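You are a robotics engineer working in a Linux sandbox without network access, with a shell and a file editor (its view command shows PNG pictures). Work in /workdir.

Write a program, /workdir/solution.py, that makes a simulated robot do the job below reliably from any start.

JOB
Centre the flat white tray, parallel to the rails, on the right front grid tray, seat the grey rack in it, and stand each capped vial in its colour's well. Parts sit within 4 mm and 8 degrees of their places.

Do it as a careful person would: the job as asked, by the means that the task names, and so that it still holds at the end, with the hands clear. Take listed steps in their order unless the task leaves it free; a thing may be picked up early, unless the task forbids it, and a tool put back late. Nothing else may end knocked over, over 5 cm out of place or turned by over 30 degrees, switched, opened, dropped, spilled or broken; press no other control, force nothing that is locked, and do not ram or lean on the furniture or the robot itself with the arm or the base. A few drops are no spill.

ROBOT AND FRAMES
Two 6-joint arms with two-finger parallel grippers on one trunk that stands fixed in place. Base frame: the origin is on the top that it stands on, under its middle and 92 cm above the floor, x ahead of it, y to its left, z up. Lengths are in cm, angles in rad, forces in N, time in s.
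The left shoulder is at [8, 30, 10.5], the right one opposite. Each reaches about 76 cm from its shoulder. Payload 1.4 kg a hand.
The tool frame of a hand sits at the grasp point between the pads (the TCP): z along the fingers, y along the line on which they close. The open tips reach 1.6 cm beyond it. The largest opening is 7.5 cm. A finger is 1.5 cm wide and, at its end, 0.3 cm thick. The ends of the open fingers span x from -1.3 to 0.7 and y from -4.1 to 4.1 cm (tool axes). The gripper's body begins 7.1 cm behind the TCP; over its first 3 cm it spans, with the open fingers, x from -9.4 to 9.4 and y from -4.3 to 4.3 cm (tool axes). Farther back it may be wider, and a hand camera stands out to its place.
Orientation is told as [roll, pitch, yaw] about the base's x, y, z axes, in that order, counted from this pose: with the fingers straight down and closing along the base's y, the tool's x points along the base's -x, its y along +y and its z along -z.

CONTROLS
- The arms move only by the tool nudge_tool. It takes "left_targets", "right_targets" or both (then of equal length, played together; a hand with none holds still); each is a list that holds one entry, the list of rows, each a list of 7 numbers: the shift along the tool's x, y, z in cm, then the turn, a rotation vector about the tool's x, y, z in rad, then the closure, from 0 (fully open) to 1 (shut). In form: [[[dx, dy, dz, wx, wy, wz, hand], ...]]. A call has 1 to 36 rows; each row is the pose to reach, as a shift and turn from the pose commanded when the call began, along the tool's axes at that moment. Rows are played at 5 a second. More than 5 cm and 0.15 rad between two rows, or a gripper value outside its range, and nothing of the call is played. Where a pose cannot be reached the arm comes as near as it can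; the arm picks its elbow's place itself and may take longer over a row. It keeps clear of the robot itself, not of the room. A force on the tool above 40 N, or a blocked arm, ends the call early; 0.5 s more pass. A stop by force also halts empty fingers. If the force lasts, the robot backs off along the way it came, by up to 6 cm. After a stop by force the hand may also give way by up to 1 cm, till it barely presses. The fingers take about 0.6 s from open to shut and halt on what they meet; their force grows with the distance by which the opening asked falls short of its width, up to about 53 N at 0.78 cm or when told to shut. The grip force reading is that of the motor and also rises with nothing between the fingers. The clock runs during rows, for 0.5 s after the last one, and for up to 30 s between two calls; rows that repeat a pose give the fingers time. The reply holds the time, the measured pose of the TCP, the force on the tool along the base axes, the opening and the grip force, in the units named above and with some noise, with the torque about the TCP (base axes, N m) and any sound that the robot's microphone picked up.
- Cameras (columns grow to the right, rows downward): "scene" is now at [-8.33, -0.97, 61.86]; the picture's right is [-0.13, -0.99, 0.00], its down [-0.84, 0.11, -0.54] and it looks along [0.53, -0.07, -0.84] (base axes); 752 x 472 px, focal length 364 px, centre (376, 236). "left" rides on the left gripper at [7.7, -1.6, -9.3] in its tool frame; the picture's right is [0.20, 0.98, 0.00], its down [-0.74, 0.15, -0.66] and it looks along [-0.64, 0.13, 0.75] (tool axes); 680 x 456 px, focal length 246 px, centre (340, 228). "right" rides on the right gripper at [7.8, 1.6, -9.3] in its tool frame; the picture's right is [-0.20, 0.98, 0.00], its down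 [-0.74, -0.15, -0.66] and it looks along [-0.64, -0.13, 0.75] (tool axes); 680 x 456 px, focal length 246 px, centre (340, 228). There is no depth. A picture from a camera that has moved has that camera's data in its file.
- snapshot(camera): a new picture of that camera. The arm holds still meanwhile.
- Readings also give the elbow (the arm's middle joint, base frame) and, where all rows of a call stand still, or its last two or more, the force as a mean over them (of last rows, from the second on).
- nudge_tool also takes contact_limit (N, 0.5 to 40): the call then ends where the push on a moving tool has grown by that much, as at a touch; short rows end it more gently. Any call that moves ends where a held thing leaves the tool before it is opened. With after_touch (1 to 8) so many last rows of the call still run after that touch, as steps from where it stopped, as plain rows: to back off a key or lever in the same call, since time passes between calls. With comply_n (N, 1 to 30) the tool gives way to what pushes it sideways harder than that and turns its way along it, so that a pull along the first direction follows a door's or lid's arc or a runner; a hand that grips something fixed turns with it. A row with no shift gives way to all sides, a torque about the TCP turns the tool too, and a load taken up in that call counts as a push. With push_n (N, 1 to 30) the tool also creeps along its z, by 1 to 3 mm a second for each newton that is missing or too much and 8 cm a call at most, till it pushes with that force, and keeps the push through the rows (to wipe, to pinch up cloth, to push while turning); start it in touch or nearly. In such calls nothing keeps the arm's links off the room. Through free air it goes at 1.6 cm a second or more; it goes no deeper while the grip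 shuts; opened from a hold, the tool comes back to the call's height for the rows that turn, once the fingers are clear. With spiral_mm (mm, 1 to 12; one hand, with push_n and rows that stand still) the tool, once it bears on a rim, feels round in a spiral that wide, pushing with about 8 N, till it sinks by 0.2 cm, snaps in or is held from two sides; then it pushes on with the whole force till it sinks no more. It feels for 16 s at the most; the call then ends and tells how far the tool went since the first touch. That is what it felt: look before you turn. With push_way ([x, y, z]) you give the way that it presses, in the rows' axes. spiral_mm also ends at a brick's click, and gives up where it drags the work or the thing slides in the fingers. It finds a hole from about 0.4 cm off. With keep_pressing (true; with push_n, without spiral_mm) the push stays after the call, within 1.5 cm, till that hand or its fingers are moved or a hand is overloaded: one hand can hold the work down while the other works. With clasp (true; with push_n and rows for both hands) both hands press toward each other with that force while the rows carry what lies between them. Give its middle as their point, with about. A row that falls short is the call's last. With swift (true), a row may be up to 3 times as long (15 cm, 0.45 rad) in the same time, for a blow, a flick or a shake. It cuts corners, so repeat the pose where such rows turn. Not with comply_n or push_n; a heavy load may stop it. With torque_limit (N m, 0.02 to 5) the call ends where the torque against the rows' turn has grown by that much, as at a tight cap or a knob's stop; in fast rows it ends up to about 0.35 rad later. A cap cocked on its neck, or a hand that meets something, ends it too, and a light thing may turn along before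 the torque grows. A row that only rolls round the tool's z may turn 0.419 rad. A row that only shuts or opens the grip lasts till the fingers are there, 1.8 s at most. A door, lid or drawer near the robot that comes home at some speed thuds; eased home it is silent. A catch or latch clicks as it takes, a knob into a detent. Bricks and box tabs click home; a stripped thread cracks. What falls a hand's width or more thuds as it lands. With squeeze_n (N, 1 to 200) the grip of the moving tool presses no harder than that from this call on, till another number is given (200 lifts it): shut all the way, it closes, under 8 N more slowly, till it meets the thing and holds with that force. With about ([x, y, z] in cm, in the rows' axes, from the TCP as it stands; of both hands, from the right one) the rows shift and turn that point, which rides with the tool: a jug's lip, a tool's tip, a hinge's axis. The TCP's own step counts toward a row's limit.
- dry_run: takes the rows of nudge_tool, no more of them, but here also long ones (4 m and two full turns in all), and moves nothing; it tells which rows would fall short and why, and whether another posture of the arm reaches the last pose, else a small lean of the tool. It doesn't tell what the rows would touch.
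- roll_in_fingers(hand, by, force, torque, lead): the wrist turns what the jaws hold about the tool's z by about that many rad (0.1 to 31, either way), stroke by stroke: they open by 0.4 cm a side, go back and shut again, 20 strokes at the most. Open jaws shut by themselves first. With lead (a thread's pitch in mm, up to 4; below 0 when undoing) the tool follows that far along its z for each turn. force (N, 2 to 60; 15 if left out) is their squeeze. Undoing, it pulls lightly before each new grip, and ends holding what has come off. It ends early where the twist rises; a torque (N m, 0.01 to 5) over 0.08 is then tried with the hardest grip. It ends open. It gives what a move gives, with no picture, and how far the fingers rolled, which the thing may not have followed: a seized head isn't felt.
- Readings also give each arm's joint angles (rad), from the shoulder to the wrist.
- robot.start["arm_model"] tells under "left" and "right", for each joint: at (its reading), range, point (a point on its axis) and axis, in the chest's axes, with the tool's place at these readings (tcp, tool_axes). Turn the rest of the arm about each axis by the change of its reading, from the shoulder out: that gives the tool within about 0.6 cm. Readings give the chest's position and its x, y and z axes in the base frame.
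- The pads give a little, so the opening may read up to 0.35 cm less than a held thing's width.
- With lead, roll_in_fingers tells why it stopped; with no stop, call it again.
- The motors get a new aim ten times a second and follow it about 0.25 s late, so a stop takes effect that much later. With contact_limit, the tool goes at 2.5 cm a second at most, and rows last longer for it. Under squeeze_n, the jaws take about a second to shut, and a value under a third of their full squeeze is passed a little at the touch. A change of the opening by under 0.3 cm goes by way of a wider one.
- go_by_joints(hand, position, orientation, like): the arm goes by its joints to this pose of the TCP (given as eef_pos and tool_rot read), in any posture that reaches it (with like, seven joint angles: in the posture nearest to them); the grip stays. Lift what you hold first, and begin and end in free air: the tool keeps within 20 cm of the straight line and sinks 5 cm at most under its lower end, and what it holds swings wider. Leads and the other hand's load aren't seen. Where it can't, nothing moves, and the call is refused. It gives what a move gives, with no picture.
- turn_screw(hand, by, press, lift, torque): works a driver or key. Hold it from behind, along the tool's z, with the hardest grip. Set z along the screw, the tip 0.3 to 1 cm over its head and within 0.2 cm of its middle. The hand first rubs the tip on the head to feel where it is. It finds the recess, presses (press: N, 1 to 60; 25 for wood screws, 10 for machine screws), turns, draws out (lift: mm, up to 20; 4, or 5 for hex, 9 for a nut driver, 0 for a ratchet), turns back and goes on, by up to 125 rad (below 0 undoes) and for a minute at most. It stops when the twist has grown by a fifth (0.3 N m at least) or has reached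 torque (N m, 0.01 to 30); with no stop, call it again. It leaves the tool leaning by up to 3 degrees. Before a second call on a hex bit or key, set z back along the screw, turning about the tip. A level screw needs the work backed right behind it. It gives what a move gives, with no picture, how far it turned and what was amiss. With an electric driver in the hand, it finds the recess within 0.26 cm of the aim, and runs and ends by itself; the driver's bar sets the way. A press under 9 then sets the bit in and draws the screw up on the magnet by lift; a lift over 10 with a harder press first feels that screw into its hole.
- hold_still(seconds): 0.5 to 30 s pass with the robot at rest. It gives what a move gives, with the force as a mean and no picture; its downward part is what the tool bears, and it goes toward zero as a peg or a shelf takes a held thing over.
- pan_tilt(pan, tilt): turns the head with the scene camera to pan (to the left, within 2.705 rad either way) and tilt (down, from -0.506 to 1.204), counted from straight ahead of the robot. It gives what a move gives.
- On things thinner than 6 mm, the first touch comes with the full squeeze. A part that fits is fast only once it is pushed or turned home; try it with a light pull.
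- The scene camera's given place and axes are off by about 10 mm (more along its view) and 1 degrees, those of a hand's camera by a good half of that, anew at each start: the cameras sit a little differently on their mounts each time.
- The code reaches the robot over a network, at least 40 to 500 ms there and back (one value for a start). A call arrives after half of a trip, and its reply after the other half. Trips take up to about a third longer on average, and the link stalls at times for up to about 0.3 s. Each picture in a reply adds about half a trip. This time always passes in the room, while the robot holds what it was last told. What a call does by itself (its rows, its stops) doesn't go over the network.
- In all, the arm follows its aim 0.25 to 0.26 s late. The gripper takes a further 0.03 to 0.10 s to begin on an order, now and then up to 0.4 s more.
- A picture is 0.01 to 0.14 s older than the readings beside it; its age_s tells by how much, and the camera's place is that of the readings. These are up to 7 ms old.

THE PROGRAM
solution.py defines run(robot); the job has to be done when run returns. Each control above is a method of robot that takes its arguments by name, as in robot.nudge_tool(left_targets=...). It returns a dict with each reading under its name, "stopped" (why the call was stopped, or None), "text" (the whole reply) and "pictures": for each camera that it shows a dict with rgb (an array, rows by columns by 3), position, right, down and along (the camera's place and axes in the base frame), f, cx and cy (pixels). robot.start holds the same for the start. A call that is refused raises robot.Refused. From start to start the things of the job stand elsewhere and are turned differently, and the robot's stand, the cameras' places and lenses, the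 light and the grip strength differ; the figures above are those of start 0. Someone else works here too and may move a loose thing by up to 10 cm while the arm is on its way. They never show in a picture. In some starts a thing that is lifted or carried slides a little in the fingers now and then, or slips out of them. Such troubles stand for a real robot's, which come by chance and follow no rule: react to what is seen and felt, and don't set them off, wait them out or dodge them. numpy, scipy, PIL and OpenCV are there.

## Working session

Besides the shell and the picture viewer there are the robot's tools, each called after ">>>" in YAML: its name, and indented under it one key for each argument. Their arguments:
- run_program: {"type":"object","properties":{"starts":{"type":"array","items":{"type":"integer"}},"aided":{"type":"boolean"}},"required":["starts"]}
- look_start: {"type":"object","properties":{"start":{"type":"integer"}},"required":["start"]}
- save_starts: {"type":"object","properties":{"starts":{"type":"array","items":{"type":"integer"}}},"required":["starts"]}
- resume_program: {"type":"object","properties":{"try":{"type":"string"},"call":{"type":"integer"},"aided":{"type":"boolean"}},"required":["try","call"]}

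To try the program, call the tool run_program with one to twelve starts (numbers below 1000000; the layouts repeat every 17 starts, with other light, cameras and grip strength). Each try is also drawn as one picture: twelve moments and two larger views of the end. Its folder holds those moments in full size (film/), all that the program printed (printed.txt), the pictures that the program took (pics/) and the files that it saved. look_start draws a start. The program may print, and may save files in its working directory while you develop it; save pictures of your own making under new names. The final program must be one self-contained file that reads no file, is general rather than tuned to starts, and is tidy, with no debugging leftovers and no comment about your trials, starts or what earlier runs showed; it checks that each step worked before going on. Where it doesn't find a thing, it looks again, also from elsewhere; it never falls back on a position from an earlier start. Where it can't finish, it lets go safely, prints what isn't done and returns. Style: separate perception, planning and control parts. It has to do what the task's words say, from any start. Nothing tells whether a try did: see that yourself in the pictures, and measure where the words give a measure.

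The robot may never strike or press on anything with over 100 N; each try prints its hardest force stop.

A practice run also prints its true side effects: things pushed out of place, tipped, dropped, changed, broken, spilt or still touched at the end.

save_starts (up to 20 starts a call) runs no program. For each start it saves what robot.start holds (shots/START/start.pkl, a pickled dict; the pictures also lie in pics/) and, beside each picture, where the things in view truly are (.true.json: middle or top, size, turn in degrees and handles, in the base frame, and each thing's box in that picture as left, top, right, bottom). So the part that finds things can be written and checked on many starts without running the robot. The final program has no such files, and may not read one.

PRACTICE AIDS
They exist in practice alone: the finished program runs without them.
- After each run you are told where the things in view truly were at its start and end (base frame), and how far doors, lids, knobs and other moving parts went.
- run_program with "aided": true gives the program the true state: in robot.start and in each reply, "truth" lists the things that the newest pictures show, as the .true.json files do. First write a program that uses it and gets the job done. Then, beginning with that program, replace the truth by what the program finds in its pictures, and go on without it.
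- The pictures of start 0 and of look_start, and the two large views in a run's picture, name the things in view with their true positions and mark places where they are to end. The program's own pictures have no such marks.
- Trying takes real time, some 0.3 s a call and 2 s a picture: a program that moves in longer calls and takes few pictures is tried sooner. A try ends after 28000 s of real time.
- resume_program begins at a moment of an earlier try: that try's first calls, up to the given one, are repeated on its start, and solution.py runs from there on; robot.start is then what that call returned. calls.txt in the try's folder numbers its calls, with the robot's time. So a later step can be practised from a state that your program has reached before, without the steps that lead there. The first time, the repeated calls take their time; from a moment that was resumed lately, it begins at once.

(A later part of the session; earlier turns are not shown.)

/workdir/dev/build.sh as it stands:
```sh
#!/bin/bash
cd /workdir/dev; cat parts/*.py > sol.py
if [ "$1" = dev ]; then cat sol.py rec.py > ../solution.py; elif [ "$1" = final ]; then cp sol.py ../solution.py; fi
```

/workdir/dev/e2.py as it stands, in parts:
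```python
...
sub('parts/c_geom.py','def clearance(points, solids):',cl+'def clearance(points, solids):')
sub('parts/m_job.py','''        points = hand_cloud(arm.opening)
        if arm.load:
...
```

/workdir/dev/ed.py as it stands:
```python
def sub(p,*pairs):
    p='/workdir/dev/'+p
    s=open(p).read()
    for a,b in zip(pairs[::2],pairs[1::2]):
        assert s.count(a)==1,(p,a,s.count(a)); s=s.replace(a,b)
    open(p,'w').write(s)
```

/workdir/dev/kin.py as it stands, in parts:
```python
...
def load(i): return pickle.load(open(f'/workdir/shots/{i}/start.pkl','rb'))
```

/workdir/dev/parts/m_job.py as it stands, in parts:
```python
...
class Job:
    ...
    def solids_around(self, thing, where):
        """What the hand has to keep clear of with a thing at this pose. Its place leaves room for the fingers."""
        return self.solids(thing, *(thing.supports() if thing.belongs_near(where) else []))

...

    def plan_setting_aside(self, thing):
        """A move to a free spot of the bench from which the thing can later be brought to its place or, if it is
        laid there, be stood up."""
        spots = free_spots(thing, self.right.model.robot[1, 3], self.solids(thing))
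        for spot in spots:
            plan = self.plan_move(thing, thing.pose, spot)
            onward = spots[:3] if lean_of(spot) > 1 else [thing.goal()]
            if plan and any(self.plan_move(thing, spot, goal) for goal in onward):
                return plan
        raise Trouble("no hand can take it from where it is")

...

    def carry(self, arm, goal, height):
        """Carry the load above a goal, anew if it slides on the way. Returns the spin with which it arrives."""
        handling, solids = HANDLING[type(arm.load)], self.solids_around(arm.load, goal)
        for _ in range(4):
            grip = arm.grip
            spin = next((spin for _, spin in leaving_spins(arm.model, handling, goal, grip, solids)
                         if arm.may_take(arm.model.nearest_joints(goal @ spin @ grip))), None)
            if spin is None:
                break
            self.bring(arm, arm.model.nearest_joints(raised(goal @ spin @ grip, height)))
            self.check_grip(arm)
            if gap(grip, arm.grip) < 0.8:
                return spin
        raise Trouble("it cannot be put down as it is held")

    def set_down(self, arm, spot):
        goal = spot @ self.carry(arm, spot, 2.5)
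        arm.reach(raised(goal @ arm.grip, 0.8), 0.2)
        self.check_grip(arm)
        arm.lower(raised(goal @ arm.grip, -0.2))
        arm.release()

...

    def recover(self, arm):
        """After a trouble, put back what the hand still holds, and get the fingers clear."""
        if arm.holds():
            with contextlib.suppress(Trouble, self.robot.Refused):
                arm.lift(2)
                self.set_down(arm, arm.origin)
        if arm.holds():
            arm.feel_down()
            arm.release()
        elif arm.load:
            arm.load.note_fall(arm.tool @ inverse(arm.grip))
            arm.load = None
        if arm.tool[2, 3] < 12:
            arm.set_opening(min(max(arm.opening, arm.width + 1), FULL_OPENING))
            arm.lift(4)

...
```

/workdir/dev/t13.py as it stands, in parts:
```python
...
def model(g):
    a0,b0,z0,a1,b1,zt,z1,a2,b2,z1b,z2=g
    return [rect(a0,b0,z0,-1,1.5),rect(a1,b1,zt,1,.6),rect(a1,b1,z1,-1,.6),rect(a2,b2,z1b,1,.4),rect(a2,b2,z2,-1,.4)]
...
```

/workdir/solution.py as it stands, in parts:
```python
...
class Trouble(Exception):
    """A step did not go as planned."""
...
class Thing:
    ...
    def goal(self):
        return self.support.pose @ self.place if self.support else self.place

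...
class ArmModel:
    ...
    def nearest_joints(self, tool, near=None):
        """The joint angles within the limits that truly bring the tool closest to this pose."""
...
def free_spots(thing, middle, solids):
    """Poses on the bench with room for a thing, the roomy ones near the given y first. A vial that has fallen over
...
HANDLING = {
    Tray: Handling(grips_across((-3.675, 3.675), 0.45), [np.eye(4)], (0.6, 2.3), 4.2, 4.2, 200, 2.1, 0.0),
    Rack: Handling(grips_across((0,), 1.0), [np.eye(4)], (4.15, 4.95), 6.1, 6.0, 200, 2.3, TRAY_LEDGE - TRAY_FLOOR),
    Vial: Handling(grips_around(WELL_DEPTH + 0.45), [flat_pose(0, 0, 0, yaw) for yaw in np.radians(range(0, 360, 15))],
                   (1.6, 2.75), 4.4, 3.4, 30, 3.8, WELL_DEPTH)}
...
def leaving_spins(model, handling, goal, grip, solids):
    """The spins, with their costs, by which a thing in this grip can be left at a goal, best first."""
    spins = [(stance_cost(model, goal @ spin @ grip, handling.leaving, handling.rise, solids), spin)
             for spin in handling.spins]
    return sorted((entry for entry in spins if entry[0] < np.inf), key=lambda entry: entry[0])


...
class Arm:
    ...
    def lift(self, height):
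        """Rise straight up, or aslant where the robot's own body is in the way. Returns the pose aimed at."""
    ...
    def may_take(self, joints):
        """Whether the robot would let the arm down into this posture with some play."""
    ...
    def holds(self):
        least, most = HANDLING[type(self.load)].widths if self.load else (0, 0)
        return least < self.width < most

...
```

>>> run_program:
  starts: [125,131,132,134,135,138,141,147]
  aided: true

```text
start 125: the program ran to its end; ended at 803 s after 525 calls; force stops 0; side effects: none; picture: runs/031_start125/film.png
truly, at the start (base frame, cm): flat white tray middle [46.3, -62.0, 0.9], turned -90.0 degrees; grey sample rack middle [17.7, -47.5, 1.2], turned -73.0 degrees; green-capped vial middle [12.3, -12.2, 2.6], turned 36.0 degrees; red-capped vial middle [26.7, -9.3, 2.6], turned -112.0 degrees; purple-capped vial middle [24.2, -15.1, 2.6], turned -61.0 degrees; yellow-capped vial middle [14.0, -24.9, 2.6], turned -178.0 degrees; blue-capped vial middle [24.5, -20.9, 2.6], turned -94.0 degrees; orange-capped vial middle [18.9, -23.9, 2.6], turned -83.0 degrees; central grid tray middle [46.6, -32.6, 1.4], turned -90.0 degrees; lane stop peg middle [37.0, 15.5, 0.8], slid to 0.0 (shut 0.0, open 2.5); left grid tray middle [46.6, -10.4, 1.4], turned -90.0 degrees; glass vial middle [64.3, 14.6, 1.9], turned 135.0 degrees; glass vial middle [64.3, 11.3, 1.9], turned 172.0 degrees; glass vial middle [67.9, 14.6, 1.9], turned -3.0 degrees; glass vial middle [64.3, 8.1, 1.9], turned -151.0 degrees; glass vial middle [67.9, 11.3, 1.9], turned 34.0 degrees
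truly, at the end (base frame, cm): flat white tray middle [46.6, -32.5, 3.7], turned -90.0 degrees; grey sample rack middle [46.6, -32.5, 4.5], turned -90.0 degrees; green-capped vial middle [46.5, -34.7, 6.7], turned -145.0 degrees; red-capped vial middle [46.5, -21.2, 6.7], turned -97.0 degrees; purple-capped vial middle [46.6, -43.7, 6.7], turned -137.0 degrees; yellow-capped vial middle [46.5, -30.3, 6.7], turned -168.0 degrees; blue-capped vial middle [46.6, -39.2, 6.7], turned -155.0 degrees; orange-capped vial middle [46.5, -25.7, 6.7], turned -128.0 degrees; lane stop peg middle [37.0, 15.5, 0.8], slid to 0.0 (shut 0.0, open 2.5); infeed switch middle [17.8, -82.5, 7.1], turned to 0.0 degrees (shut 0.0, open 60.0); rubber stopper middle [4.4, -79.1, 0.9], turned -90.0 degrees; main switch middle [25.2, -82.5, 7.1], turned to 60.0 degrees (shut 0.0, open 60.0); rubber stopper middle [1.6, -79.1, 0.9], turned -90.0 degrees; rubber stopper middle [5.2, -81.7, 0.9], turned -90.0 degrees; steel dish middle [3.0, -81.0, 0.9], turned -90.0 degrees; rubber stopper middle [0.8, -81.7, 0.9], turned -90.0 degrees
truly, parts that move: lane stop peg slides from 0 (shut) to 25 (open) mm: 0 at the start, 0 to 0 on the way, 0 at the end; infeed switch turns from 0 (shut) to 60 (open) degrees: 0 at the start, 0 to 0 on the way, 0 at the end; main switch turns from 0 (shut) to 60 (open) degrees: 60 at the start, 60 to 60 on the way, 60 at the end; outfeed switch turns from 0 (shut) to 60 (open) degrees: 0 at the start, 0 to 0 on the way, 0 at the end
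277 Setback: the right arm would meet the robot's own body

start 131: the program ran to its end; ended at 709 s after 479 calls; force stops 0; side effects: none; picture: runs/031_start131/film.png
truly, at the start (base frame, cm): flat white tray middle [46.3, -42.0, 0.9], turned -90.0 degrees; grey sample rack middle [26.3, -28.4, 1.2], turned -90.0 degrees; green-capped vial middle [25.0, 24.3, 2.6], turned 122.0 degrees; red-capped vial middle [21.3, 11.6, 2.6], turned -103.0 degrees; purple-capped vial middle [16.4, -0.7, 2.6], turned -107.0 degrees; yellow-capped vial middle [15.7, -10.3, 2.6], turned -85.0 degrees; blue-capped vial middle [26.5, 3.9, 2.6], turned -60.0 degrees; orange-capped vial middle [25.8, -9.9, 2.6], turned -114.0 degrees; lane stop peg middle [37.0, 35.5, 0.8], slid to 0.0 (shut 0.0, open 2.5); central grid tray middle [46.6, -12.6, 1.4], turned -90.0 degrees; left grid tray middle [46.6, 9.6, 1.4], turned -90.0 degrees; glass vial middle [64.3, 28.1, 1.9], turned -151.0 degrees; glass vial middle [64.3, 31.3, 1.9], turned 172.0 degrees; glass vial middle [64.3, 34.6, 1.9], turned 135.0 degrees; glass vial middle [67.9, 28.1, 1.9], turned 71.0 degrees; glass vial middle [67.9, 31.3, 1.9], turned 34.0 degrees
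truly, at the end (base frame, cm): flat white tray middle [46.5, -12.5, 3.7], turned -90.0 degrees; grey sample rack middle [46.5, -12.7, 4.5], turned -90.0 degrees; green-capped vial middle [46.6, -15.0, 6.7], turned 137.0 degrees; red-capped vial middle [46.6, -1.5, 6.7], turned -104.0 degrees; purple-capped vial middle [46.5, -23.9, 6.7], turned 163.0 degrees; yellow-capped vial middle [46.5, -10.6, 6.7], turned 5.0 degrees; blue-capped vial middle [46.4, -19.5, 6.7], turned -151.0 degrees; orange-capped vial middle [46.5, -6.1, 6.7], turned -39.0 degrees; infeed switch middle [17.8, -62.5, 7.1], turned to 0.0 degrees (shut 0.0, open 60.0); main switch middle [25.2, -62.5, 7.1], turned to 60.0 degrees (shut 0.0, open 60.0); outfeed switch middle [17.8, -71.0, 7.1], turned to 0.0 degrees (shut 0.0, open 60.0); fill button middle [25.2, -71.0, 6.8], slid to -0.0 (shut 0.0, open 0.4); rubber stopper middle [5.2, -61.7, 0.9], turned -90.0 degrees; rubber stopper middle [4.4, -59.1, 0.9], turned -90.0 degrees; lane stop peg middle [37.0, 35.5, 0.8], slid to 0.0 (shut 0.0, open 2.5); steel dish middle [3.0, -61.0, 0.9], turned -90.0 degrees
truly, parts that move: lane stop peg slides from 0 (shut) to 25 (open) mm: 0 at the start, 0 to 0 on the way, 0 at the end; infeed switch turns from 0 (shut) to 60 (open) degrees: 0 at the start, 0 to 0 on the way, 0 at the end; main switch turns from 0 (shut) to 60 (open) degrees: 60 at the start, 60 to 60 on the way, 60 at the end; outfeed switch turns from 0 (shut) to 60 (open) degrees: 0 at the start, 0 to 0 on the way, 0 at the end; fill button slides from 0 (shut) to 4 (open) mm: -0 at the start, -0 to -0 on the way, -0 at the end

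start 132: the program ran to its end; ended at 735 s after 460 calls; force stops 0; side effects: none; picture: runs/031_start132/film.png
truly, at the start (base frame, cm): flat white tray middle [41.3, -47.0, 0.9], turned -90.0 degrees; grey sample rack middle [17.9, -37.2, 1.2], turned -104.0 degrees; green-capped vial middle [10.3, 11.4, 2.6], turned -139.0 degrees; red-capped vial middle [21.3, 12.5, 2.6], turned -78.0 degrees; purple-capped vial middle [14.9, 1.3, 2.6], turned -2.0 degrees; yellow-capped vial middle [21.7, -3.4, 2.6], turned -70.0 degrees; blue-capped vial middle [10.7, -17.2, 2.6], turned -117.0 degrees; orange-capped vial middle [14.4, -5.0, 2.6], turned -77.0 degrees; lane stop peg middle [32.0, 30.5, 0.8], slid to 0.0 (shut 0.0, open 2.5); central grid tray middle [41.6, -17.6, 1.4], turned -90.0 degrees; glass vial middle [59.3, 29.6, 1.9], turned 135.0 degrees; glass vial middle [59.3, 26.3, 1.9], turned 172.0 degrees; glass vial middle [59.3, 23.1, 1.9], turned -151.0 degrees; glass vial middle [62.9, 29.6, 1.9], turned -3.0 degrees; glass vial middle [62.9, 26.3, 1.9], turned 34.0 degrees; glass vial middle [62.9, 23.1, 1.9], turned 71.0 degrees
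truly, at the end (base frame, cm): flat white tray middle [41.7, -17.7, 3.7], turned -90.0 degrees; grey sample rack middle [41.8, -17.7, 4.5], turned -90.0 degrees; green-capped vial middle [41.7, -20.0, 6.7], turned -138.0 degrees; red-capped vial middle [41.7, -6.5, 6.7], turned -78.0 degrees; purple-capped vial middle [41.7, -29.0, 6.7], turned -122.0 degrees; yellow-capped vial middle [41.7, -15.4, 6.7], turned -159.0 degrees; blue-capped vial middle [41.7, -24.5, 6.7], turned 124.0 degrees; orange-capped vial middle [41.7, -11.0, 6.7], turned -17.0 degrees; infeed switch middle [12.8, -67.5, 7.1], turned to 0.0 degrees (shut 0.0, open 60.0); main switch middle [20.2, -67.5, 7.1], turned to 60.0 degrees (shut 0.0, open 60.0); outfeed switch middle [12.8, -76.0, 7.1], turned to 0.0 degrees (shut 0.0, open 60.0); fill button middle [20.2, -76.0, 6.8], slid to -0.0 (shut 0.0, open 0.4); lane stop peg middle [32.0, 30.5, 0.8], slid to 0.0 (shut 0.0, open 2.5); rubber stopper middle [-0.6, -64.1, 0.9], turned -90.0 degrees; rubber stopper middle [0.2, -66.7, 0.9], turned -90.0 degrees; steel dish middle [-2.0, -66.0, 0.9], turned -90.0 degrees
truly, parts that move: lane stop peg slides from 0 (shut) to 25 (open) mm: 0 at the start, 0 to 0 on the way, 0 at the end; infeed switch turns from 0 (shut) to 60 (open) degrees: 0 at the start, 0 to 0 on the way, 0 at the end; main switch turns from 0 (shut) to 60 (open) degrees: 60 at the start, 60 to 60 on the way, 60 at the end; outfeed switch turns from 0 (shut) to 60 (open) degrees: 0 at the start, 0 to 0 on the way, 0 at the end; fill button slides from 0 (shut) to 4 (open) mm: -0 at the start, -0 to -0 on the way, -0 at the end; turntable switch turns from 0 (shut) to 60 (open) degrees: 0 at the start, 0 to 0 on the way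, 0 at the end
125 Setback: things had moved when the hand came

start 134: the program ran to its end; ended at 763 s after 459 calls; force stops 0; side effects: none; picture: runs/031_start134/film.png
truly, at the start (base frame, cm): flat white tray middle [46.3, -62.0, 0.9], turned -90.0 degrees; grey sample rack middle [18.8, -46.3, 1.2], turned -69.0 degrees; green-capped vial middle [9.9, -14.1, 2.6], turned 20.0 degrees; red-capped vial middle [19.8, -2.7, 2.6], turned -119.0 degrees; purple-capped vial middle [20.7, -8.2, 2.6], turned -117.0 degrees; yellow-capped vial middle [15.4, -20.7, 2.6], turned -78.0 degrees; blue-capped vial middle [20.7, -16.9, 2.6], turned -103.0 degrees; orange-capped vial middle [17.1, -25.9, 2.6], turned -100.0 degrees; central grid tray middle [46.6, -32.6, 1.4], turned -90.0 degrees; lane stop peg middle [37.0, 15.5, 0.8], slid to 0.0 (shut 0.0, open 2.5); left grid tray middle [46.6, -10.4, 1.4], turned -90.0 degrees; glass vial middle [64.3, 14.6, 1.9], turned 135.0 degrees; glass vial middle [64.3, 11.3, 1.9], turned 172.0 degrees; glass vial middle [67.9, 14.6, 1.9], turned -3.0 degrees; glass vial middle [64.3, 8.1, 1.9], turned -151.0 degrees; glass vial middle [67.9, 11.3, 1.9], turned 34.0 degrees
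truly, at the end (base frame, cm): flat white tray middle [46.7, -32.7, 3.7], turned -90.0 degrees; grey sample rack middle [46.5, -32.6, 4.5], turned -90.0 degrees; green-capped vial middle [46.4, -34.8, 6.7], turned -130.0 degrees; red-capped vial middle [46.4, -21.4, 6.7], turned -119.0 degrees; purple-capped vial middle [46.5, -43.8, 6.7], turned 168.0 degrees; yellow-capped vial middle [46.4, -30.2, 6.7], turned 56.0 degrees; blue-capped vial middle [46.5, -39.2, 6.7], turned 46.0 degrees; orange-capped vial middle [46.4, -25.8, 6.7], turned -159.0 degrees; lane stop peg middle [37.0, 15.5, 0.8], slid to 0.0 (shut 0.0, open 2.5); infeed switch middle [17.8, -82.5, 7.1], turned to 0.0 degrees (shut 0.0, open 60.0); main switch middle [25.2, -82.5, 7.1], turned to 60.0 degrees (shut 0.0, open 60.0); rubber stopper middle [1.6, -79.1, 0.9], turned -90.0 degrees; steel dish middle [3.0, -81.0, 0.9], turned -90.0 degrees; rubber stopper middle [0.8, -81.7, 0.9], turned -90.0 degrees; outfeed switch middle [17.8, -91.0, 7.1], turned to 0.0 degrees (shut 0.0, open 60.0); glass vial middle [64.3, 14.6, 1.9], turned 135.0 degrees
truly, parts that move: lane stop peg slides from 0 (shut) to 25 (open) mm: 0 at the start, 0 to 0 on the way, 0 at the end; infeed switch turns from 0 (shut) to 60 (open) degrees: 0 at the start, 0 to 0 on the way, 0 at the end; main switch turns from 0 (shut) to 60 (open) degrees: 60 at the start, 60 to 60 on the way, 60 at the end; outfeed switch turns from 0 (shut) to 60 (open) degrees: 0 at the start, 0 to 0 on the way, 0 at the end

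start 135: the program ran to its end; ended at 928 s after 563 calls; force stops 0; side effects: none; picture: runs/031_start135/film.png
truly, at the start (base frame, cm): flat white tray middle [46.3, -22.0, 0.9], turned -90.0 degrees; grey sample rack middle [16.3, -6.1, 1.2], turned -120.0 degrees; red-capped vial middle [23.1, 31.9, 2.6], turned -56.0 degrees; purple-capped vial middle [11.0, 17.0, 2.6], turned -78.0 degrees; yellow-capped vial middle [17.9, 22.6, 2.6], turned -60.0 degrees; blue-capped vial middle [22.9, 20.6, 2.6], turned -154.0 degrees; orange-capped vial middle [19.8, 15.3, 2.6], turned -59.0 degrees; left grid tray middle [46.6, 29.6, 1.4], turned -90.0 degrees; central grid tray middle [46.6, 7.4, 1.4], turned -90.0 degrees; lane stop peg middle [37.0, 55.5, 0.8], slid to 0.0 (shut 0.0, open 2.5); outfeed switch middle [17.8, -51.0, 7.1], turned to 0.0 degrees (shut 0.0, open 60.0); reset button middle [25.2, -59.4, 6.8], slid to -0.0 (shut 0.0, open 0.4); glass vial middle [64.3, 54.6, 1.9], turned 135.0 degrees; turntable switch middle [17.8, -59.4, 7.1], turned to 0.0 degrees (shut 0.0, open 60.0); rubber stopper middle [5.2, -41.7, 0.9], turned -90.0 degrees; rubber stopper middle [4.4, -39.1, 0.9], turned -90.0 degrees
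truly, at the end (base frame, cm): flat white tray middle [46.6, 7.5, 3.7], turned -90.0 degrees; grey sample rack middle [46.7, 7.5, 4.5], turned -90.0 degrees; green-capped vial middle [46.7, 5.2, 6.7], turned 121.0 degrees; red-capped vial middle [46.7, 18.8, 6.7], turned 13.0 degrees; purple-capped vial middle [46.7, -3.8, 6.7], turned -92.0 degrees; yellow-capped vial middle [46.7, 9.8, 6.7], turned 165.0 degrees; blue-capped vial middle [46.7, 0.8, 6.7], turned -149.0 degrees; orange-capped vial middle [46.8, 14.3, 6.7], turned -179.0 degrees; turntable switch middle [17.8, -59.4, 7.1], turned to 0.0 degrees (shut 0.0, open 60.0); light switch middle [17.8, -67.9, 7.1], turned to 60.0 degrees (shut 0.0, open 60.0); outfeed switch middle [17.8, -51.0, 7.1], turned to 0.0 degrees (shut 0.0, open 60.0); reset button middle [25.2, -59.4, 6.8], slid to -0.0 (shut 0.0, open 0.4); glass vial middle [6.0, -64.0, 2.4], turned -28.0 degrees; emergency stop button middle [25.2, -67.9, 8.8], slid to 0.0 (shut 0.0, open 0.8); glass vial middle [4.0, -58.0, 2.4], turned -65.0 degrees; glass vial middle [6.0, -52.0, 2.4], turned -102.0 degrees
truly, parts that move: lane stop peg slides from 0 (shut) to 25 (open) mm: 0 at the start, 0 to 0 on the way, 0 at the end; outfeed switch turns from 0 (shut) to 60 (open) degrees: 0 at the start, 0 to 0 on the way, 0 at the end; reset button slides from 0 (shut) to 4 (open) mm: -0 at the start, -0 to -0 on the way, -0 at the end; turntable switch turns from 0 (shut) to 60 (open) degrees: 0 at the start, 0 to 0 on the way, 0 at the end; light switch turns from 0 (shut) to 60 (open) degrees: 60 at the start, 60 to 60 on the way, 60 at the end; emergency stop button slides from 0 (shut) to 8 (open) mm: 0 at the start, 0 to 0 on the way, 0 at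 the end; fill button slides from 0 (shut) to 4 (open) mm: -0 at the start, -0 to -0 on the way, -0 at the end; infeed switch turns from 0 (shut) to 60 (open) degrees: 0 at the start, 0 to 0 on the way, 0 at the end
201 Setback: the left arm did not get there: stopped in row 18 (left hand): the held thing left the tool; the commanded pose is now the measured one

start 138: the program ran to its end; ended at 798 s after 548 calls; force stops 0; side effects: none; picture: runs/031_start138/film.png
truly, at the start (base frame, cm): flat white tray middle [46.3, -37.0, 0.9], turned -90.0 degrees; grey sample rack middle [21.0, -21.2, 1.2], turned -73.0 degrees; green-capped vial middle [9.7, 9.7, 2.6], turned -121.0 degrees; red-capped vial middle [25.6, 6.6, 2.6], turned 57.0 degrees; purple-capped vial middle [19.0, 12.8, 2.6], turned -117.0 degrees; yellow-capped vial middle [13.7, 0.9, 2.6], turned -125.0 degrees; blue-capped vial middle [26.1, -2.0, 2.6], turned -105.0 degrees; orange-capped vial middle [19.7, -0.6, 2.6], turned -61.0 degrees; lane stop peg middle [37.0, 40.5, 0.8], slid to 0.0 (shut 0.0, open 2.5); left grid tray middle [46.6, 14.6, 1.4], turned -90.0 degrees; central grid tray middle [46.6, -7.6, 1.4], turned -90.0 degrees; glass vial middle [64.3, 33.1, 1.9], turned -151.0 degrees; glass vial middle [64.3, 36.3, 1.9], turned 172.0 degrees; glass vial middle [64.3, 39.6, 1.9], turned 135.0 degrees; glass vial middle [67.9, 33.1, 1.9], turned 71.0 degrees; glass vial middle [67.9, 36.3, 1.9], turned 34.0 degrees
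truly, at the end (base frame, cm): flat white tray middle [46.7, -7.4, 3.7], turned -90.0 degrees; grey sample rack middle [46.6, -7.3, 4.5], turned -90.0 degrees; green-capped vial middle [46.6, -9.6, 6.7], turned -150.0 degrees; red-capped vial middle [46.5, 4.0, 6.7], turned 29.0 degrees; purple-capped vial middle [46.6, -18.6, 6.7], turned -56.0 degrees; yellow-capped vial middle [46.5, -5.1, 6.7], turned -125.0 degrees; blue-capped vial middle [46.6, -14.1, 6.7], turned -44.0 degrees; orange-capped vial middle [46.6, -0.5, 6.7], turned -61.0 degrees; outfeed switch middle [17.8, -66.0, 7.1], turned to 0.0 degrees (shut 0.0, open 60.0); infeed switch middle [17.8, -57.5, 7.1], turned to 0.0 degrees (shut 0.0, open 60.0); turntable switch middle [17.8, -74.4, 7.1], turned to 0.0 degrees (shut 0.0, open 60.0); main switch middle [25.2, -57.5, 7.1], turned to 60.0 degrees (shut 0.0, open 60.0); fill button middle [25.2, -66.0, 6.8], slid to -0.0 (shut 0.0, open 0.4); glass vial middle [6.0, -67.0, 2.4], turned -102.0 degrees; rubber stopper middle [5.2, -56.7, 0.9], turned -90.0 degrees; rubber stopper middle [3.0, -58.3, 0.9], turned -90.0 degrees
truly, parts that move: lane stop peg slides from 0 (shut) to 25 (open) mm: 0 at the start, 0 to 0 on the way, 0 at the end; main switch turns from 0 (shut) to 60 (open) degrees: 60 at the start, 60 to 60 on the way, 60 at the end; outfeed switch turns from 0 (shut) to 60 (open) degrees: 0 at the start, 0 to 0 on the way, 0 at the end; infeed switch turns from 0 (shut) to 60 (open) degrees: 0 at the start, 0 to 0 on the way, 0 at the end; turntable switch turns from 0 (shut) to 60 (open) degrees: 0 at the start, 0 to 0 on the way, 0 at the end; fill button slides from 0 (shut) to 4 (open) mm: -0 at the start, -0 to -0 on the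 way, -0 at the end
183 Setback: things had moved when the hand came

start 141: the program ran to its end; ended at 711 s after 459 calls; force stops 0; side effects: none; picture: runs/031_start141/film.png
truly, at the start (base frame, cm): flat white tray middle [46.3, -42.0, 0.9], turned -90.0 degrees; grey sample rack middle [15.5, -21.1, 1.2], turned -90.0 degrees; green-capped vial middle [13.6, 12.9, 2.6], turned -116.0 degrees; red-capped vial middle [13.2, 1.9, 2.6], turned -21.0 degrees; purple-capped vial middle [21.0, 10.5, 2.6], turned -96.0 degrees; yellow-capped vial middle [20.7, 2.3, 2.6], turned 1.0 degrees; blue-capped vial middle [21.8, -4.7, 2.6], turned -77.0 degrees; orange-capped vial middle [25.6, -13.8, 2.6], turned -89.0 degrees; lane stop peg middle [37.0, 35.5, 0.8], slid to 0.0 (shut 0.0, open 2.5); central grid tray middle [46.6, -12.6, 1.4], turned -90.0 degrees; left grid tray middle [46.6, 9.6, 1.4], turned -90.0 degrees; glass vial middle [64.3, 28.1, 1.9], turned -151.0 degrees; glass vial middle [64.3, 31.3, 1.9], turned 172.0 degrees; glass vial middle [64.3, 34.6, 1.9], turned 135.0 degrees; glass vial middle [67.9, 28.1, 1.9], turned 71.0 degrees; glass vial middle [67.9, 31.3, 1.9], turned 34.0 degrees
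truly, at the end (base frame, cm): flat white tray middle [46.7, -12.7, 3.7], turned -90.0 degrees; grey sample rack middle [46.7, -12.9, 4.5], turned -89.0 degrees; green-capped vial middle [46.6, -15.2, 6.7], turned -144.0 degrees; red-capped vial middle [46.5, -1.7, 6.7], turned -66.0 degrees; purple-capped vial middle [46.8, -24.2, 6.7], turned -36.0 degrees; yellow-capped vial middle [46.6, -10.7, 6.7], turned 17.0 degrees; blue-capped vial middle [46.7, -19.7, 6.7], turned -31.0 degrees; orange-capped vial middle [46.5, -6.2, 6.7], turned -102.0 degrees; infeed switch middle [17.8, -62.5, 7.1], turned to 0.0 degrees (shut 0.0, open 60.0); outfeed switch middle [17.8, -71.0, 7.1], turned to 0.0 degrees (shut 0.0, open 60.0); main switch middle [25.2, -62.5, 7.1], turned to 60.0 degrees (shut 0.0, open 60.0); rubber stopper middle [5.2, -61.7, 0.9], turned -90.0 degrees; rubber stopper middle [4.4, -59.1, 0.9], turned -90.0 degrees; rubber stopper middle [3.0, -63.3, 0.9], turned -90.0 degrees; steel dish middle [3.0, -61.0, 0.9], turned -90.0 degrees; rubber stopper middle [1.6, -59.1, 0.9], turned -90.0 degrees
truly, parts that move: lane stop peg slides from 0 (shut) to 25 (open) mm: 0 at the start, 0 to 0 on the way, 0 at the end; infeed switch turns from 0 (shut) to 60 (open) degrees: 0 at the start, 0 to 0 on the way, 0 at the end; outfeed switch turns from 0 (shut) to 60 (open) degrees: 0 at the start, 0 to 0 on the way, 0 at the end; main switch turns from 0 (shut) to 60 (open) degrees: 60 at the start, 60 to 60 on the way, 60 at the end

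start 147: the program ran to its end; ended at 1407 s after 1292 calls; force stops 0; side effects: none; picture: runs/031_start147/film.png
truly, at the start (base frame, cm): flat white tray middle [41.3, -47.0, 0.9], turned -90.0 degrees; grey sample rack middle [15.9, -39.3, 1.2], turned -85.0 degrees; green-capped vial middle [10.3, -1.8, 2.6], turned -27.0 degrees; red-capped vial middle [19.3, 7.8, 2.6], turned -119.0 degrees; purple-capped vial middle [20.4, 1.3, 2.6], turned -90.0 degrees; yellow-capped vial middle [8.2, -16.3, 2.6], turned -100.0 degrees; blue-capped vial middle [14.6, -7.4, 2.6], turned -111.0 degrees; orange-capped vial middle [17.3, -16.5, 2.6], turned -128.0 degrees; lane stop peg middle [32.0, 30.5, 0.8], slid to 0.0 (shut 0.0, open 2.5); central grid tray middle [41.6, -17.6, 1.4], turned -90.0 degrees; glass vial middle [59.3, 29.6, 1.9], turned 135.0 degrees; glass vial middle [59.3, 26.3, 1.9], turned 172.0 degrees; glass vial middle [59.3, 23.1, 1.9], turned -151.0 degrees; glass vial middle [62.9, 29.6, 1.9], turned -3.0 degrees; glass vial middle [62.9, 26.3, 1.9], turned 34.0 degrees; glass vial middle [62.9, 23.1, 1.9], turned 71.0 degrees
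truly, at the end (base frame, cm): flat white tray middle [41.8, -17.5, 3.7], turned -90.0 degrees; grey sample rack middle [41.6, -17.4, 4.5], turned -90.0 degrees; green-capped vial middle [41.5, -19.6, 6.7], turned -132.0 degrees; red-capped vial middle [41.5, -6.1, 6.7], turned -89.0 degrees; purple-capped vial middle [41.5, -28.7, 6.7], turned -150.0 degrees; yellow-capped vial middle [41.6, -15.2, 6.7], turned 20.0 degrees; blue-capped vial middle [41.5, -24.1, 6.7], turned 159.0 degrees; orange-capped vial middle [41.6, -10.7, 6.7], turned 172.0 degrees; infeed switch middle [12.8, -67.5, 7.1], turned to 0.0 degrees (shut 0.0, open 60.0); main switch middle [20.2, -67.5, 7.1], turned to 60.0 degrees (shut 0.0, open 60.0); outfeed switch middle [12.8, -76.0, 7.1], turned to 0.0 degrees (shut 0.0, open 60.0); fill button middle [20.2, -76.0, 6.8], slid to -0.0 (shut 0.0, open 0.4); lane stop peg middle [32.0, 30.5, 0.8], slid to 0.0 (shut 0.0, open 2.5); rubber stopper middle [-0.6, -64.1, 0.9], turned -90.0 degrees; rubber stopper middle [0.2, -66.7, 0.9], turned -90.0 degrees; steel dish middle [-2.0, -66.0, 0.9], turned -90.0 degrees
truly, parts that move: lane stop peg slides from 0 (shut) to 25 (open) mm: 0 at the start, 0 to 0 on the way, 0 at the end; infeed switch turns from 0 (shut) to 60 (open) degrees: 0 at the start, 0 to 0 on the way, 0 at the end; main switch turns from 0 (shut) to 60 (open) degrees: 60 at the start, 60 to 60 on the way, 60 at the end; outfeed switch turns from 0 (shut) to 60 (open) degrees: 0 at the start, 0 to 0 on the way, 0 at the end; fill button slides from 0 (shut) to 4 (open) mm: -0 at the start, -0 to -0 on the way, -0 at the end; turntable switch turns from 0 (shut) to 60 (open) degrees: 0 at the start, 0 to 0 on the way, 0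 at the end
141 Setback: it was lost from sight
279 Setback: the right arm did not get there: stopped in row 11 (right hand): the held thing left the tool; the commanded pose is now the measured one
294 Setback: things had moved when the hand came
473 Setback: the right arm would meet the robot's own body
637 Setback: the right arm would meet the robot's own body
703 Setback: the right arm did not get there: out of reach
753 Setback: it cannot be put down as it is held
887 Setback: it cannot be put down as it is held
1011 Setback: it cannot be put down as it is held
1127 Setback: it cannot be put down as it is held
```

```bash
cd /workdir/runs; f=031_start147/trace.txt; awk '$1>=125 && $1<=160' $f | grep -vE "reach|fit grid" | cut -c1-150; echo; awk '$1>=160' $f | grep -E "====|----|!!!!|yellow|carry|allows" | awk '{k=$2" "$3" "$4" "$5; if($2=="allows"){n++; last=k; next} if(n){print "   ("n" x "last")"; n=0} print}' | grep -vE "(track|locate) True" | cut -c1-150
```

```text
127 locate True white [ 0.11 -0.51 2.72 0.03 -0.36 -0.5 ] (332, 0.94) T [ 0.1 -0.5] z3.7 f2.8 y-1 t0
127 judge white tray False
129 pick right white tray 89/0 [3.67 0. ] 0.0 1.6 ====
132 locate True white [ 0.13 -0.43 2.65 0.02 -0.43 -0.5 ] (72, 0.53) T [ 0.1 -0.5] z3.7 f2.8 y-1 t0
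141 track False white [ 0.13 -0.43 2.65 0.02 -0.43 -0.5 ] (72, 0.53) T [ 0.1 -0.5] z3.7 f2.8 y-1 t0
141 !!!! Setback: it was lost from sight
144 search white tray
150 pick right white tray -90/0 [3.67 0. ] 0.0 1.1 ====
154 locate True white [ 0.09 -0.28 2.77 -0.17 -0.19 -0.38] (127, 0.69) T [ 0.1 -0.5] z3.7 f2.8 y-1 t0
159 track True white [ 0.18 -0.28 2.78 -0.24 -0.22 -0.36] (121, 0.7) T [ 0.1 -0.5] z3.7 f2.8 y-1 t0

175 carry -90/-1
201 pick right white tray -90/0 [3.67 0. ] 0.0 1.6 ====
233 carry -90/0
256 pick right grey rack -85/20 [ 0. -0.27] 0.0 0.8 ====
279 !!!! Setback: the right arm did not get there: stopped in row 11 (right hand): the held thing left the tool; the commanded pose is now the measure
291 pick right grey rack -77/20 [ 0. -0.27] 0.0 0.6 ====
294 !!!! Setback: things had moved when the hand came
   (1 x allows NOT may_take <genexpr>)
304 pick right grey rack -77/10 [ 0. -0.14] 0.0 0.6 ====
328 carry -91/10
364 pick right red vial 0/-10 [-0.14 0. ] 0.0 0.1 ====
386 carry 30/-9
403 pick right orange vial 150/-10 [ 0.12 -0.07] 0.0 0.1 ====
426 carry 91/-10
   (19 x allows NOT may_take <genexpr>)
464 pick right yellow vial 30/0 [0. 0.] 1.5 0.7 ====
   (2 x allows NOT follow lower)
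473 !!!! Setback: the right arm would meet the robot's own body
476 search yellow vial
482 pick right green vial 75/-10 [-0.04 -0.13] 0.0 0.0 ====
505 carry -30/-10
530 pick right blue vial 0/0 [0. 0.] 0.0 0.1 ====
553 carry -90/1
574 pick right purple vial 0/-10 [-0.14 0. ] 0.0 0.0 ====
597 carry -60/-10
   (9 x allows NOT may_take <genexpr>)
627 pick right yellow vial 165/-20 [ 0.26 -0.07] -1.5 0.8 ====
   (1 x allows NOT follow reach)
   (2 x allows NOT follow lower)
637 !!!! Setback: the right arm would meet the robot's own body
640 search yellow vial
   (51 x allows NOT may_take <genexpr>)
697 pick right yellow vial 30/0 [0. 0.] 1.5 1.3 ====
703 !!!! Setback: the right arm did not get there: out of reach
706 search yellow vial
   (20 x allows NOT may_take <genexpr>)
734 pick left yellow vial -120/-40 [0.26 0.45] 0.0 5.7 ====
748 follow_held yellow [-33.38 1.32 0.13 -1.73 0.97 0. ] (54, 0.72) T [-33.5 1.3] z2.6 f0.0 y-11 t0
753 follow_held yellow [-33.33 1.22 3.04 -2.39 1.08 -0.06] (47, 0.63) T [-33.2 1.3] z5.5 f2.9 y-10 t0
753 !!!! Setback: it cannot be put down as it is held
755 set_down [-33.36 1.33 0.12 -1.27 0.71 0. ] ----
759 follow_held yellow [-33.32 1.4 2.65 -1.29 0.86 -0.04] (59, 0.79) T [-33.2 1.4] z5.2 f2.5 y-10 t1
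759 carry -120/-40
762 follow_held yellow [-33.25 1.21 0.98 -1.12 0.69 -0.06] (56, 0.75) T [-33.1 1.2] z3.5 f0.8 y-10 t1
   (1 x allows NOT follow lift)
772 search yellow vial
   (6 x allows NOT follow travel)
   (75 x allows NOT may_take <genexpr>)
862 pick left yellow vial -120/-42 [0.26 0.45] 0.0 5.7 ====
882 follow_held yellow [-33.42 1.17 0.12 -2.3 1.06 0.34] (57, 0.75) T [-33.3 1.2] z2.6 f0.0 y-10 t0
887 follow_held yellow [-33.42 1.23 2.89 -2.26 1.48 0.24] (53, 0.7) T [-33.4 1.3] z5.4 f2.8 y-10 t0
887 !!!! Setback: it cannot be put down as it is held
889 set_down [-33.47 1.24 0.12 -1.74 0.74 0.34] ----
893 follow_held yellow [-33.49 1.31 2.7 -1.98 0.91 0.25] (58, 0.76) T [-33.4 1.4] z5.2 f2.6 y-10 t1
893 carry -120/-41
896 follow_held yellow [-33.47 1.31 0.99 -1.64 0.69 0.13] (57, 0.75) T [-33.4 1.3] z3.5 f0.8 y-10 t1
905 search yellow vial
   (74 x allows NOT may_take <genexpr>)
985 pick left yellow vial -105/-40 [0.13 0.5 ] 0.0 5.7 ====
1003 follow_held yellow [-33.33 0.93 0.1 -2.32 0.42 0.01] (47, 0.59) T [-33.3 1. ] z2.6 f0.0 y-9 t0
   (3 x allows NOT follow lift)
1011 follow_held yellow [-32.49 1.62 3.12 -2.51 0.52 -0.1 ] (50, 0.62) T [-32.3 1.8] z5.6 f3.0 y-9 t0
1011 !!!! Setback: it cannot be put down as it is held
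1013 set_down [-33.45 1. 0.09 -1.5 0.21 0.01] ----
   (7 x allows NOT may_take <genexpr>)
1028 search yellow vial
   (72 x allows NOT may_take <genexpr>)
1106 pick left yellow vial -120/-40 [0.26 0.45] 0.0 5.7 ====
1120 follow_held yellow [-32.2 0.69 0.14 -2.02 1.05 -0.01] (50, 0.66) T [-32.3 0.7] z2.6 f0.0 y-9 t0
1127 follow_held yellow [-32.11 0.79 3.02 -2.26 1.53 0.02] (45, 0.59) T [-31.9 0.9] z5.5 f2.9 y-9 t0
1127 !!!! Setback: it cannot be put down as it is held
1129 set_down [-32.13 0.68 0.13 -1.3 0.64 -0.01] ----
1133 follow_held yellow [-32.17 0.66 2.54 -1.55 0.48 -0.12] (53, 0.7) T [-32.1 0.7] z5.1 f2.4 y-9 t1
1133 carry -120/-39
1140 follow_held yellow [-32.07 0.82 0.83 -1.04 0.6 0.35] (57, 0.75) T [-32. 0.8] z3.3 f0.7 y-9 t2
1151 search yellow vial
   (75 x allows NOT may_take <genexpr>)
1235 pick left yellow vial -135/-41 [0.36 0.36] 0.0 5.7 ====
1249 follow_held yellow [-31.89 0.42 0.1 -1.82 1.21 0.09] (53, 0.67) T [-31.9 0.5] z2.6 f0.0 y-9 t0
1254 follow_held yellow [-31.9 0.39 2.92 -1.82 1.29 0.06] (41, 0.52) T [-31.8 0.6] z5.5 f2.8 y-9 t0
1259 follow_held yellow [ 0.03 2.71 7.99 -0.38 0.17 119.5 ] (48, 0.61) T [-0.2 2.8] z10.5 f7.9 y110 t2
1259 carry -15/-40
1260 follow_held yellow [ 0.03 2.71 8. -0.61 0.11 119.5 ] (44, 0.56) T [-0.2 2.8] z10.5 f7.9 y110 t2
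1263 follow_held yellow [ -0. 2.38 6.61 -0.28 0.18 119.79] (42, 0.53) T [-0.1 2.5] z9.2 f6.5 y111 t2
1282 judge yellow vial True
1286 judge yellow vial True
```

```bash
cd /workdir/dev; python3 - <<'E'
from ed import sub
sub('parts/m_job.py','''    def carry(self, arm, goal, height):
        """Carry the load above a goal, anew if it slides on the way. Returns the spin with which it arrives."""
        handling, solids = HANDLING[type(arm.load)], self.solids_around(arm.load, goal)
        for _ in range(4):
            grip = arm.grip
            spin = next((spin for _, spin in leaving_spins(arm.model, handling, goal, grip, solids)
                         if arm.may_take(arm.model.nearest_joints(goal @ spin @ grip))), None)
            if spin is None:
''','''    def leaving_spin(self, arm, goal):
        """The best spin with which the load, as it is held, can be left at a goal; or None."""
        spins = leaving_spins(arm.model, HANDLING[type(arm.load)], goal, arm.grip, self.solids_around(arm.load, goal))
        return next((spin for _, spin in spins if arm.may_take(arm.model.nearest_joints(goal @ spin @ arm.grip))), None)

    def carry(self, arm, goal, height):
        """Carry the load above a goal, anew if it slides on the way. Returns the spin with which it arrives."""
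        for _ in range(4):
            grip, spin = arm.grip, self.leaving_spin(arm, goal)
            if spin is None:
''','''    def recover(self, arm):
        """After a trouble, put back what the hand still holds, and get the fingers clear."""
        if arm.holds():
            with contextlib.suppress(Trouble, self.robot.Refused):
                arm.lift(2)
                self.set_down(arm, arm.origin)
''','''    def put_back(self, arm):
        """Set the load down where it came from; a vial rather at a free spot, where it is easy to take again."""
        arm.lift(2)
        spots = self.spots_for(arm.load) if arm.load in self.station.vials else []
        self.set_down(arm, next((spot for spot in spots if self.leaving_spin(arm, spot) is not None), arm.origin))

    def recover(self, arm):
        """After a trouble, put back what the hand still holds, and get the fingers clear."""
        if arm.holds():
            with contextlib.suppress(Trouble, self.robot.Refused):
                self.put_back(arm)
''','''        spots = free_spots(thing, self.right.model.robot[1, 3], self.solids(thing))
''','''        spots = self.spots_for(thing)
''','''    def plan_setting_aside(self, thing):
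''','''    def spots_for(self, thing):
        return free_spots(thing, self.right.model.robot[1, 3], self.solids(thing))

    def plan_setting_aside(self, thing):
''')
E
bash build.sh dev; awk 'length>120' parts/*.py
cat >> ../solution.py <<'E'

_seat = Job.seat
_once = set()
def _test_seat(self, arm):
    if arm.load.name in ("orange vial", "grey rack") and arm.load.name not in _once:
        _once.add(arm.load.name); self.carry(arm, arm.load.goal(), 4); raise Trouble("TEST put back")
    _seat(self, arm)
Job.seat = _test_seat
E
```

```text
(no output)
```

>>> run_program:
  starts: [147,164,181]
  aided: true

```text
start 147: the program ran to its end; ended at 1102 s after 816 calls; force stops 0; side effects: none; picture: runs/032_start147/film.png
truly, at the start (base frame, cm): flat white tray middle [41.3, -47.0, 0.9], turned -90.0 degrees; grey sample rack middle [15.9, -39.3, 1.2], turned -85.0 degrees; green-capped vial middle [10.3, -1.8, 2.6], turned -27.0 degrees; red-capped vial middle [19.3, 7.8, 2.6], turned -119.0 degrees; purple-capped vial middle [20.4, 1.3, 2.6], turned -90.0 degrees; yellow-capped vial middle [8.2, -16.3, 2.6], turned -100.0 degrees; blue-capped vial middle [14.6, -7.4, 2.6], turned -111.0 degrees; orange-capped vial middle [17.3, -16.5, 2.6], turned -128.0 degrees; lane stop peg middle [32.0, 30.5, 0.8], slid to 0.0 (shut 0.0, open 2.5); central grid tray middle [41.6, -17.6, 1.4], turned -90.0 degrees; glass vial middle [59.3, 29.6, 1.9], turned 135.0 degrees; glass vial middle [59.3, 26.3, 1.9], turned 172.0 degrees; glass vial middle [59.3, 23.1, 1.9], turned -151.0 degrees; glass vial middle [62.9, 29.6, 1.9], turned -3.0 degrees; glass vial middle [62.9, 26.3, 1.9], turned 34.0 degrees; glass vial middle [62.9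, 23.1, 1.9], turned 71.0 degrees
truly, at the end (base frame, cm): flat white tray middle [41.6, -17.5, 3.7], turned -90.0 degrees; grey sample rack middle [41.4, -17.6, 4.5], turned -90.0 degrees; green-capped vial middle [41.4, -19.8, 6.7], turned -131.0 degrees; red-capped vial middle [41.3, -6.3, 6.7], turned -88.0 degrees; purple-capped vial middle [41.5, -28.7, 6.7], turned -164.0 degrees; yellow-capped vial middle [41.4, -15.4, 6.7], turned -114.0 degrees; blue-capped vial middle [41.5, -24.4, 6.7], turned -35.0 degrees; orange-capped vial middle [41.3, -10.9, 6.7], turned -112.0 degrees; infeed switch middle [12.8, -67.5, 7.1], turned to 0.0 degrees (shut 0.0, open 60.0); main switch middle [20.2, -67.5, 7.1], turned to 60.0 degrees (shut 0.0, open 60.0); outfeed switch middle [12.8, -76.0, 7.1], turned to 0.0 degrees (shut 0.0, open 60.0); lane stop peg middle [32.0, 30.5, 0.8], slid to 0.0 (shut 0.0, open 2.5); fill button middle [20.2, -76.0, 6.8], slid to -0.0 (shut 0.0, open 0.4); rubber stopper middle [-0.6, -64.1, 0.9], turned -90.0 degrees; rubber stopper middle [0.2, -66.7, 0.9], turned -90.0 degrees; steel dish middle [-2.0, -66.0, 0.9], turned -90.0 degrees
truly, parts that move: lane stop peg slides from 0 (shut) to 25 (open) mm: 0 at the start, 0 to 0 on the way, 0 at the end; infeed switch turns from 0 (shut) to 60 (open) degrees: 0 at the start, 0 to 0 on the way, 0 at the end; main switch turns from 0 (shut) to 60 (open) degrees: 60 at the start, 60 to 60 on the way, 60 at the end; outfeed switch turns from 0 (shut) to 60 (open) degrees: 0 at the start, 0 to 0 on the way, 0 at the end; fill button slides from 0 (shut) to 4 (open) mm: -0 at the start, -0 to -0 on the way, -0 at the end; turntable switch turns from 0 (shut) to 60 (open) degrees: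 0 at the start, 0 to 0 on the way, 0 at the end
148 Setback: it was lost from sight
235 Setback: TEST put back
392 Setback: TEST put back

start 164: the program ran to its end; ended at 918 s after 631 calls; force stops 0; side effects: none; picture: runs/032_start164/film.png
truly, at the start (base frame, cm): flat white tray middle [41.3, -47.0, 0.9], turned -90.0 degrees; grey sample rack middle [15.9, -39.3, 1.2], turned -85.0 degrees; green-capped vial middle [10.3, -1.8, 2.6], turned -27.0 degrees; red-capped vial middle [19.3, 7.8, 2.6], turned -119.0 degrees; purple-capped vial middle [20.4, 1.3, 2.6], turned -90.0 degrees; yellow-capped vial middle [8.2, -16.3, 2.6], turned -100.0 degrees; blue-capped vial middle [14.6, -7.4, 2.6], turned -111.0 degrees; orange-capped vial middle [17.3, -16.5, 2.6], turned -128.0 degrees; lane stop peg middle [32.0, 30.5, 0.8], slid to 0.0 (shut 0.0, open 2.5); central grid tray middle [41.6, -17.6, 1.4], turned -90.0 degrees; glass vial middle [59.3, 29.6, 1.9], turned 135.0 degrees; glass vial middle [59.3, 26.3, 1.9], turned 172.0 degrees; glass vial middle [59.3, 23.1, 1.9], turned -151.0 degrees; glass vial middle [62.9, 29.6, 1.9], turned -3.0 degrees; glass vial middle [62.9, 26.3, 1.9], turned 34.0 degrees; glass vial middle [62.9, 23.1, 1.9], turned 71.0 degrees
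truly, at the end (base frame, cm): flat white tray middle [41.7, -17.7, 3.7], turned -90.0 degrees; grey sample rack middle [41.5, -17.8, 4.5], turned -90.0 degrees; green-capped vial middle [41.5, -20.1, 6.7], turned -27.0 degrees; red-capped vial middle [41.5, -6.6, 6.7], turned -104.0 degrees; purple-capped vial middle [41.5, -29.0, 6.7], turned -165.0 degrees; yellow-capped vial middle [41.5, -15.6, 6.7], turned -100.0 degrees; blue-capped vial middle [41.5, -24.5, 6.7], turned 159.0 degrees; orange-capped vial middle [41.6, -11.1, 6.7], turned -112.0 degrees; infeed switch middle [12.8, -67.5, 7.1], turned to 0.0 degrees (shut 0.0, open 60.0); main switch middle [20.2, -67.5, 7.1], turned to 60.0 degrees (shut 0.0, open 60.0); outfeed switch middle [12.8, -76.0, 7.1], turned to 0.0 degrees (shut 0.0, open 60.0); lane stop peg middle [32.0, 30.5, 0.8], slid to 0.0 (shut 0.0, open 2.5); fill button middle [20.2, -76.0, 6.8], slid to -0.0 (shut 0.0, open 0.4); rubber stopper middle [-0.6, -64.1, 0.9], turned -90.0 degrees; rubber stopper middle [0.2, -66.7, 0.9], turned -90.0 degrees; steel dish middle [-2.0, -66.0, 0.9], turned -90.0 degrees
truly, parts that move: lane stop peg slides from 0 (shut) to 25 (open) mm: 0 at the start, 0 to 0 on the way, 0 at the end; infeed switch turns from 0 (shut) to 60 (open) degrees: 0 at the start, 0 to 0 on the way, 0 at the end; main switch turns from 0 (shut) to 60 (open) degrees: 60 at the start, 60 to 60 on the way, 60 at the end; outfeed switch turns from 0 (shut) to 60 (open) degrees: 0 at the start, 0 to 0 on the way, 0 at the end; fill button slides from 0 (shut) to 4 (open) mm: -0 at the start, -0 to -0 on the way, -0 at the end; turntable switch turns from 0 (shut) to 60 (open) degrees: 0 at the start, 0 to 0 on the way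, 0 at the end
88 Setback: the right arm did not get there: stopped in row 8 (right hand): the held thing left the tool; the commanded pose is now the measured one
164 Setback: TEST put back
300 Setback: TEST put back

start 181: the program ran to its end; ended at 960 s after 730 calls; force stops 0; side effects: none; picture: runs/032_start181/film.png
truly, at the start (base frame, cm): flat white tray middle [41.3, -47.0, 0.9], turned -90.0 degrees; grey sample rack middle [15.9, -39.3, 1.2], turned -85.0 degrees; green-capped vial middle [10.3, -1.8, 2.6], turned -27.0 degrees; red-capped vial middle [19.3, 7.8, 2.6], turned -119.0 degrees; purple-capped vial middle [20.4, 1.3, 2.6], turned -90.0 degrees; yellow-capped vial middle [8.2, -16.3, 2.6], turned -100.0 degrees; blue-capped vial middle [14.6, -7.4, 2.6], turned -111.0 degrees; orange-capped vial middle [17.3, -16.5, 2.6], turned -128.0 degrees; lane stop peg middle [32.0, 30.5, 0.8], slid to 0.0 (shut 0.0, open 2.5); central grid tray middle [41.6, -17.6, 1.4], turned -90.0 degrees; glass vial middle [59.3, 29.6, 1.9], turned 135.0 degrees; glass vial middle [59.3, 26.3, 1.9], turned 172.0 degrees; glass vial middle [59.3, 23.1, 1.9], turned -151.0 degrees; glass vial middle [62.9, 29.6, 1.9], turned -3.0 degrees; glass vial middle [62.9, 26.3, 1.9], turned 34.0 degrees; glass vial middle [62.9, 23.1, 1.9], turned 71.0 degrees
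truly, at the end (base frame, cm): flat white tray middle [41.8, -17.6, 3.7], turned -90.0 degrees; grey sample rack middle [41.6, -17.6, 4.5], turned -90.0 degrees; green-capped vial middle [41.6, -19.9, 6.7], turned -87.0 degrees; red-capped vial middle [41.5, -6.4, 6.7], turned -88.0 degrees; purple-capped vial middle [41.6, -28.8, 6.7], turned 178.0 degrees; yellow-capped vial middle [41.7, -15.4, 6.7], turned -10.0 degrees; blue-capped vial middle [41.6, -24.3, 6.7], turned -110.0 degrees; orange-capped vial middle [41.5, -10.9, 6.7], turned -81.0 degrees; infeed switch middle [12.8, -67.5, 7.1], turned to 0.0 degrees (shut 0.0, open 60.0); main switch middle [20.2, -67.5, 7.1], turned to 60.0 degrees (shut 0.0, open 60.0); outfeed switch middle [12.8, -76.0, 7.1], turned to 0.0 degrees (shut 0.0, open 60.0); fill button middle [20.2, -76.0, 6.8], slid to -0.0 (shut 0.0, open 0.4); lane stop peg middle [32.0, 30.5, 0.8], slid to 0.0 (shut 0.0, open 2.5); rubber stopper middle [-0.6, -64.1, 0.9], turned -90.0 degrees; rubber stopper middle [0.2, -66.7, 0.9], turned -90.0 degrees; steel dish middle [-2.0, -66.0, 0.9], turned -90.0 degrees
truly, parts that move: lane stop peg slides from 0 (shut) to 25 (open) mm: 0 at the start, 0 to 0 on the way, 0 at the end; infeed switch turns from 0 (shut) to 60 (open) degrees: 0 at the start, 0 to 0 on the way, 0 at the end; main switch turns from 0 (shut) to 60 (open) degrees: 60 at the start, 60 to 60 on the way, 60 at the end; outfeed switch turns from 0 (shut) to 60 (open) degrees: 0 at the start, 0 to 0 on the way, 0 at the end; fill button slides from 0 (shut) to 4 (open) mm: -0 at the start, -0 to -0 on the way, -0 at the end; turntable switch turns from 0 (shut) to 60 (open) degrees: 0 at the start, 0 to 0 on the way, 0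 at the end
202 Setback: TEST put back
360 Setback: TEST put back
529 Setback: things had moved when the hand came
```

```bash
cd /workdir/dev; cp -r parts parts_v7; bash build.sh final; grep -ciE "TEST|pickle|truth|open\(" ../solution.py; grep -niE "\btest|pickle|truth|open\(" ../solution.py; tail -8 ../solution.py
```

```text
7


def run(robot):
    job = Job(robot)
    job.do()
    job.attempt(job.park)
    for thing in job.station.unplaced():
        print(f"Not done: the {thing.name} is not in its place.")
```

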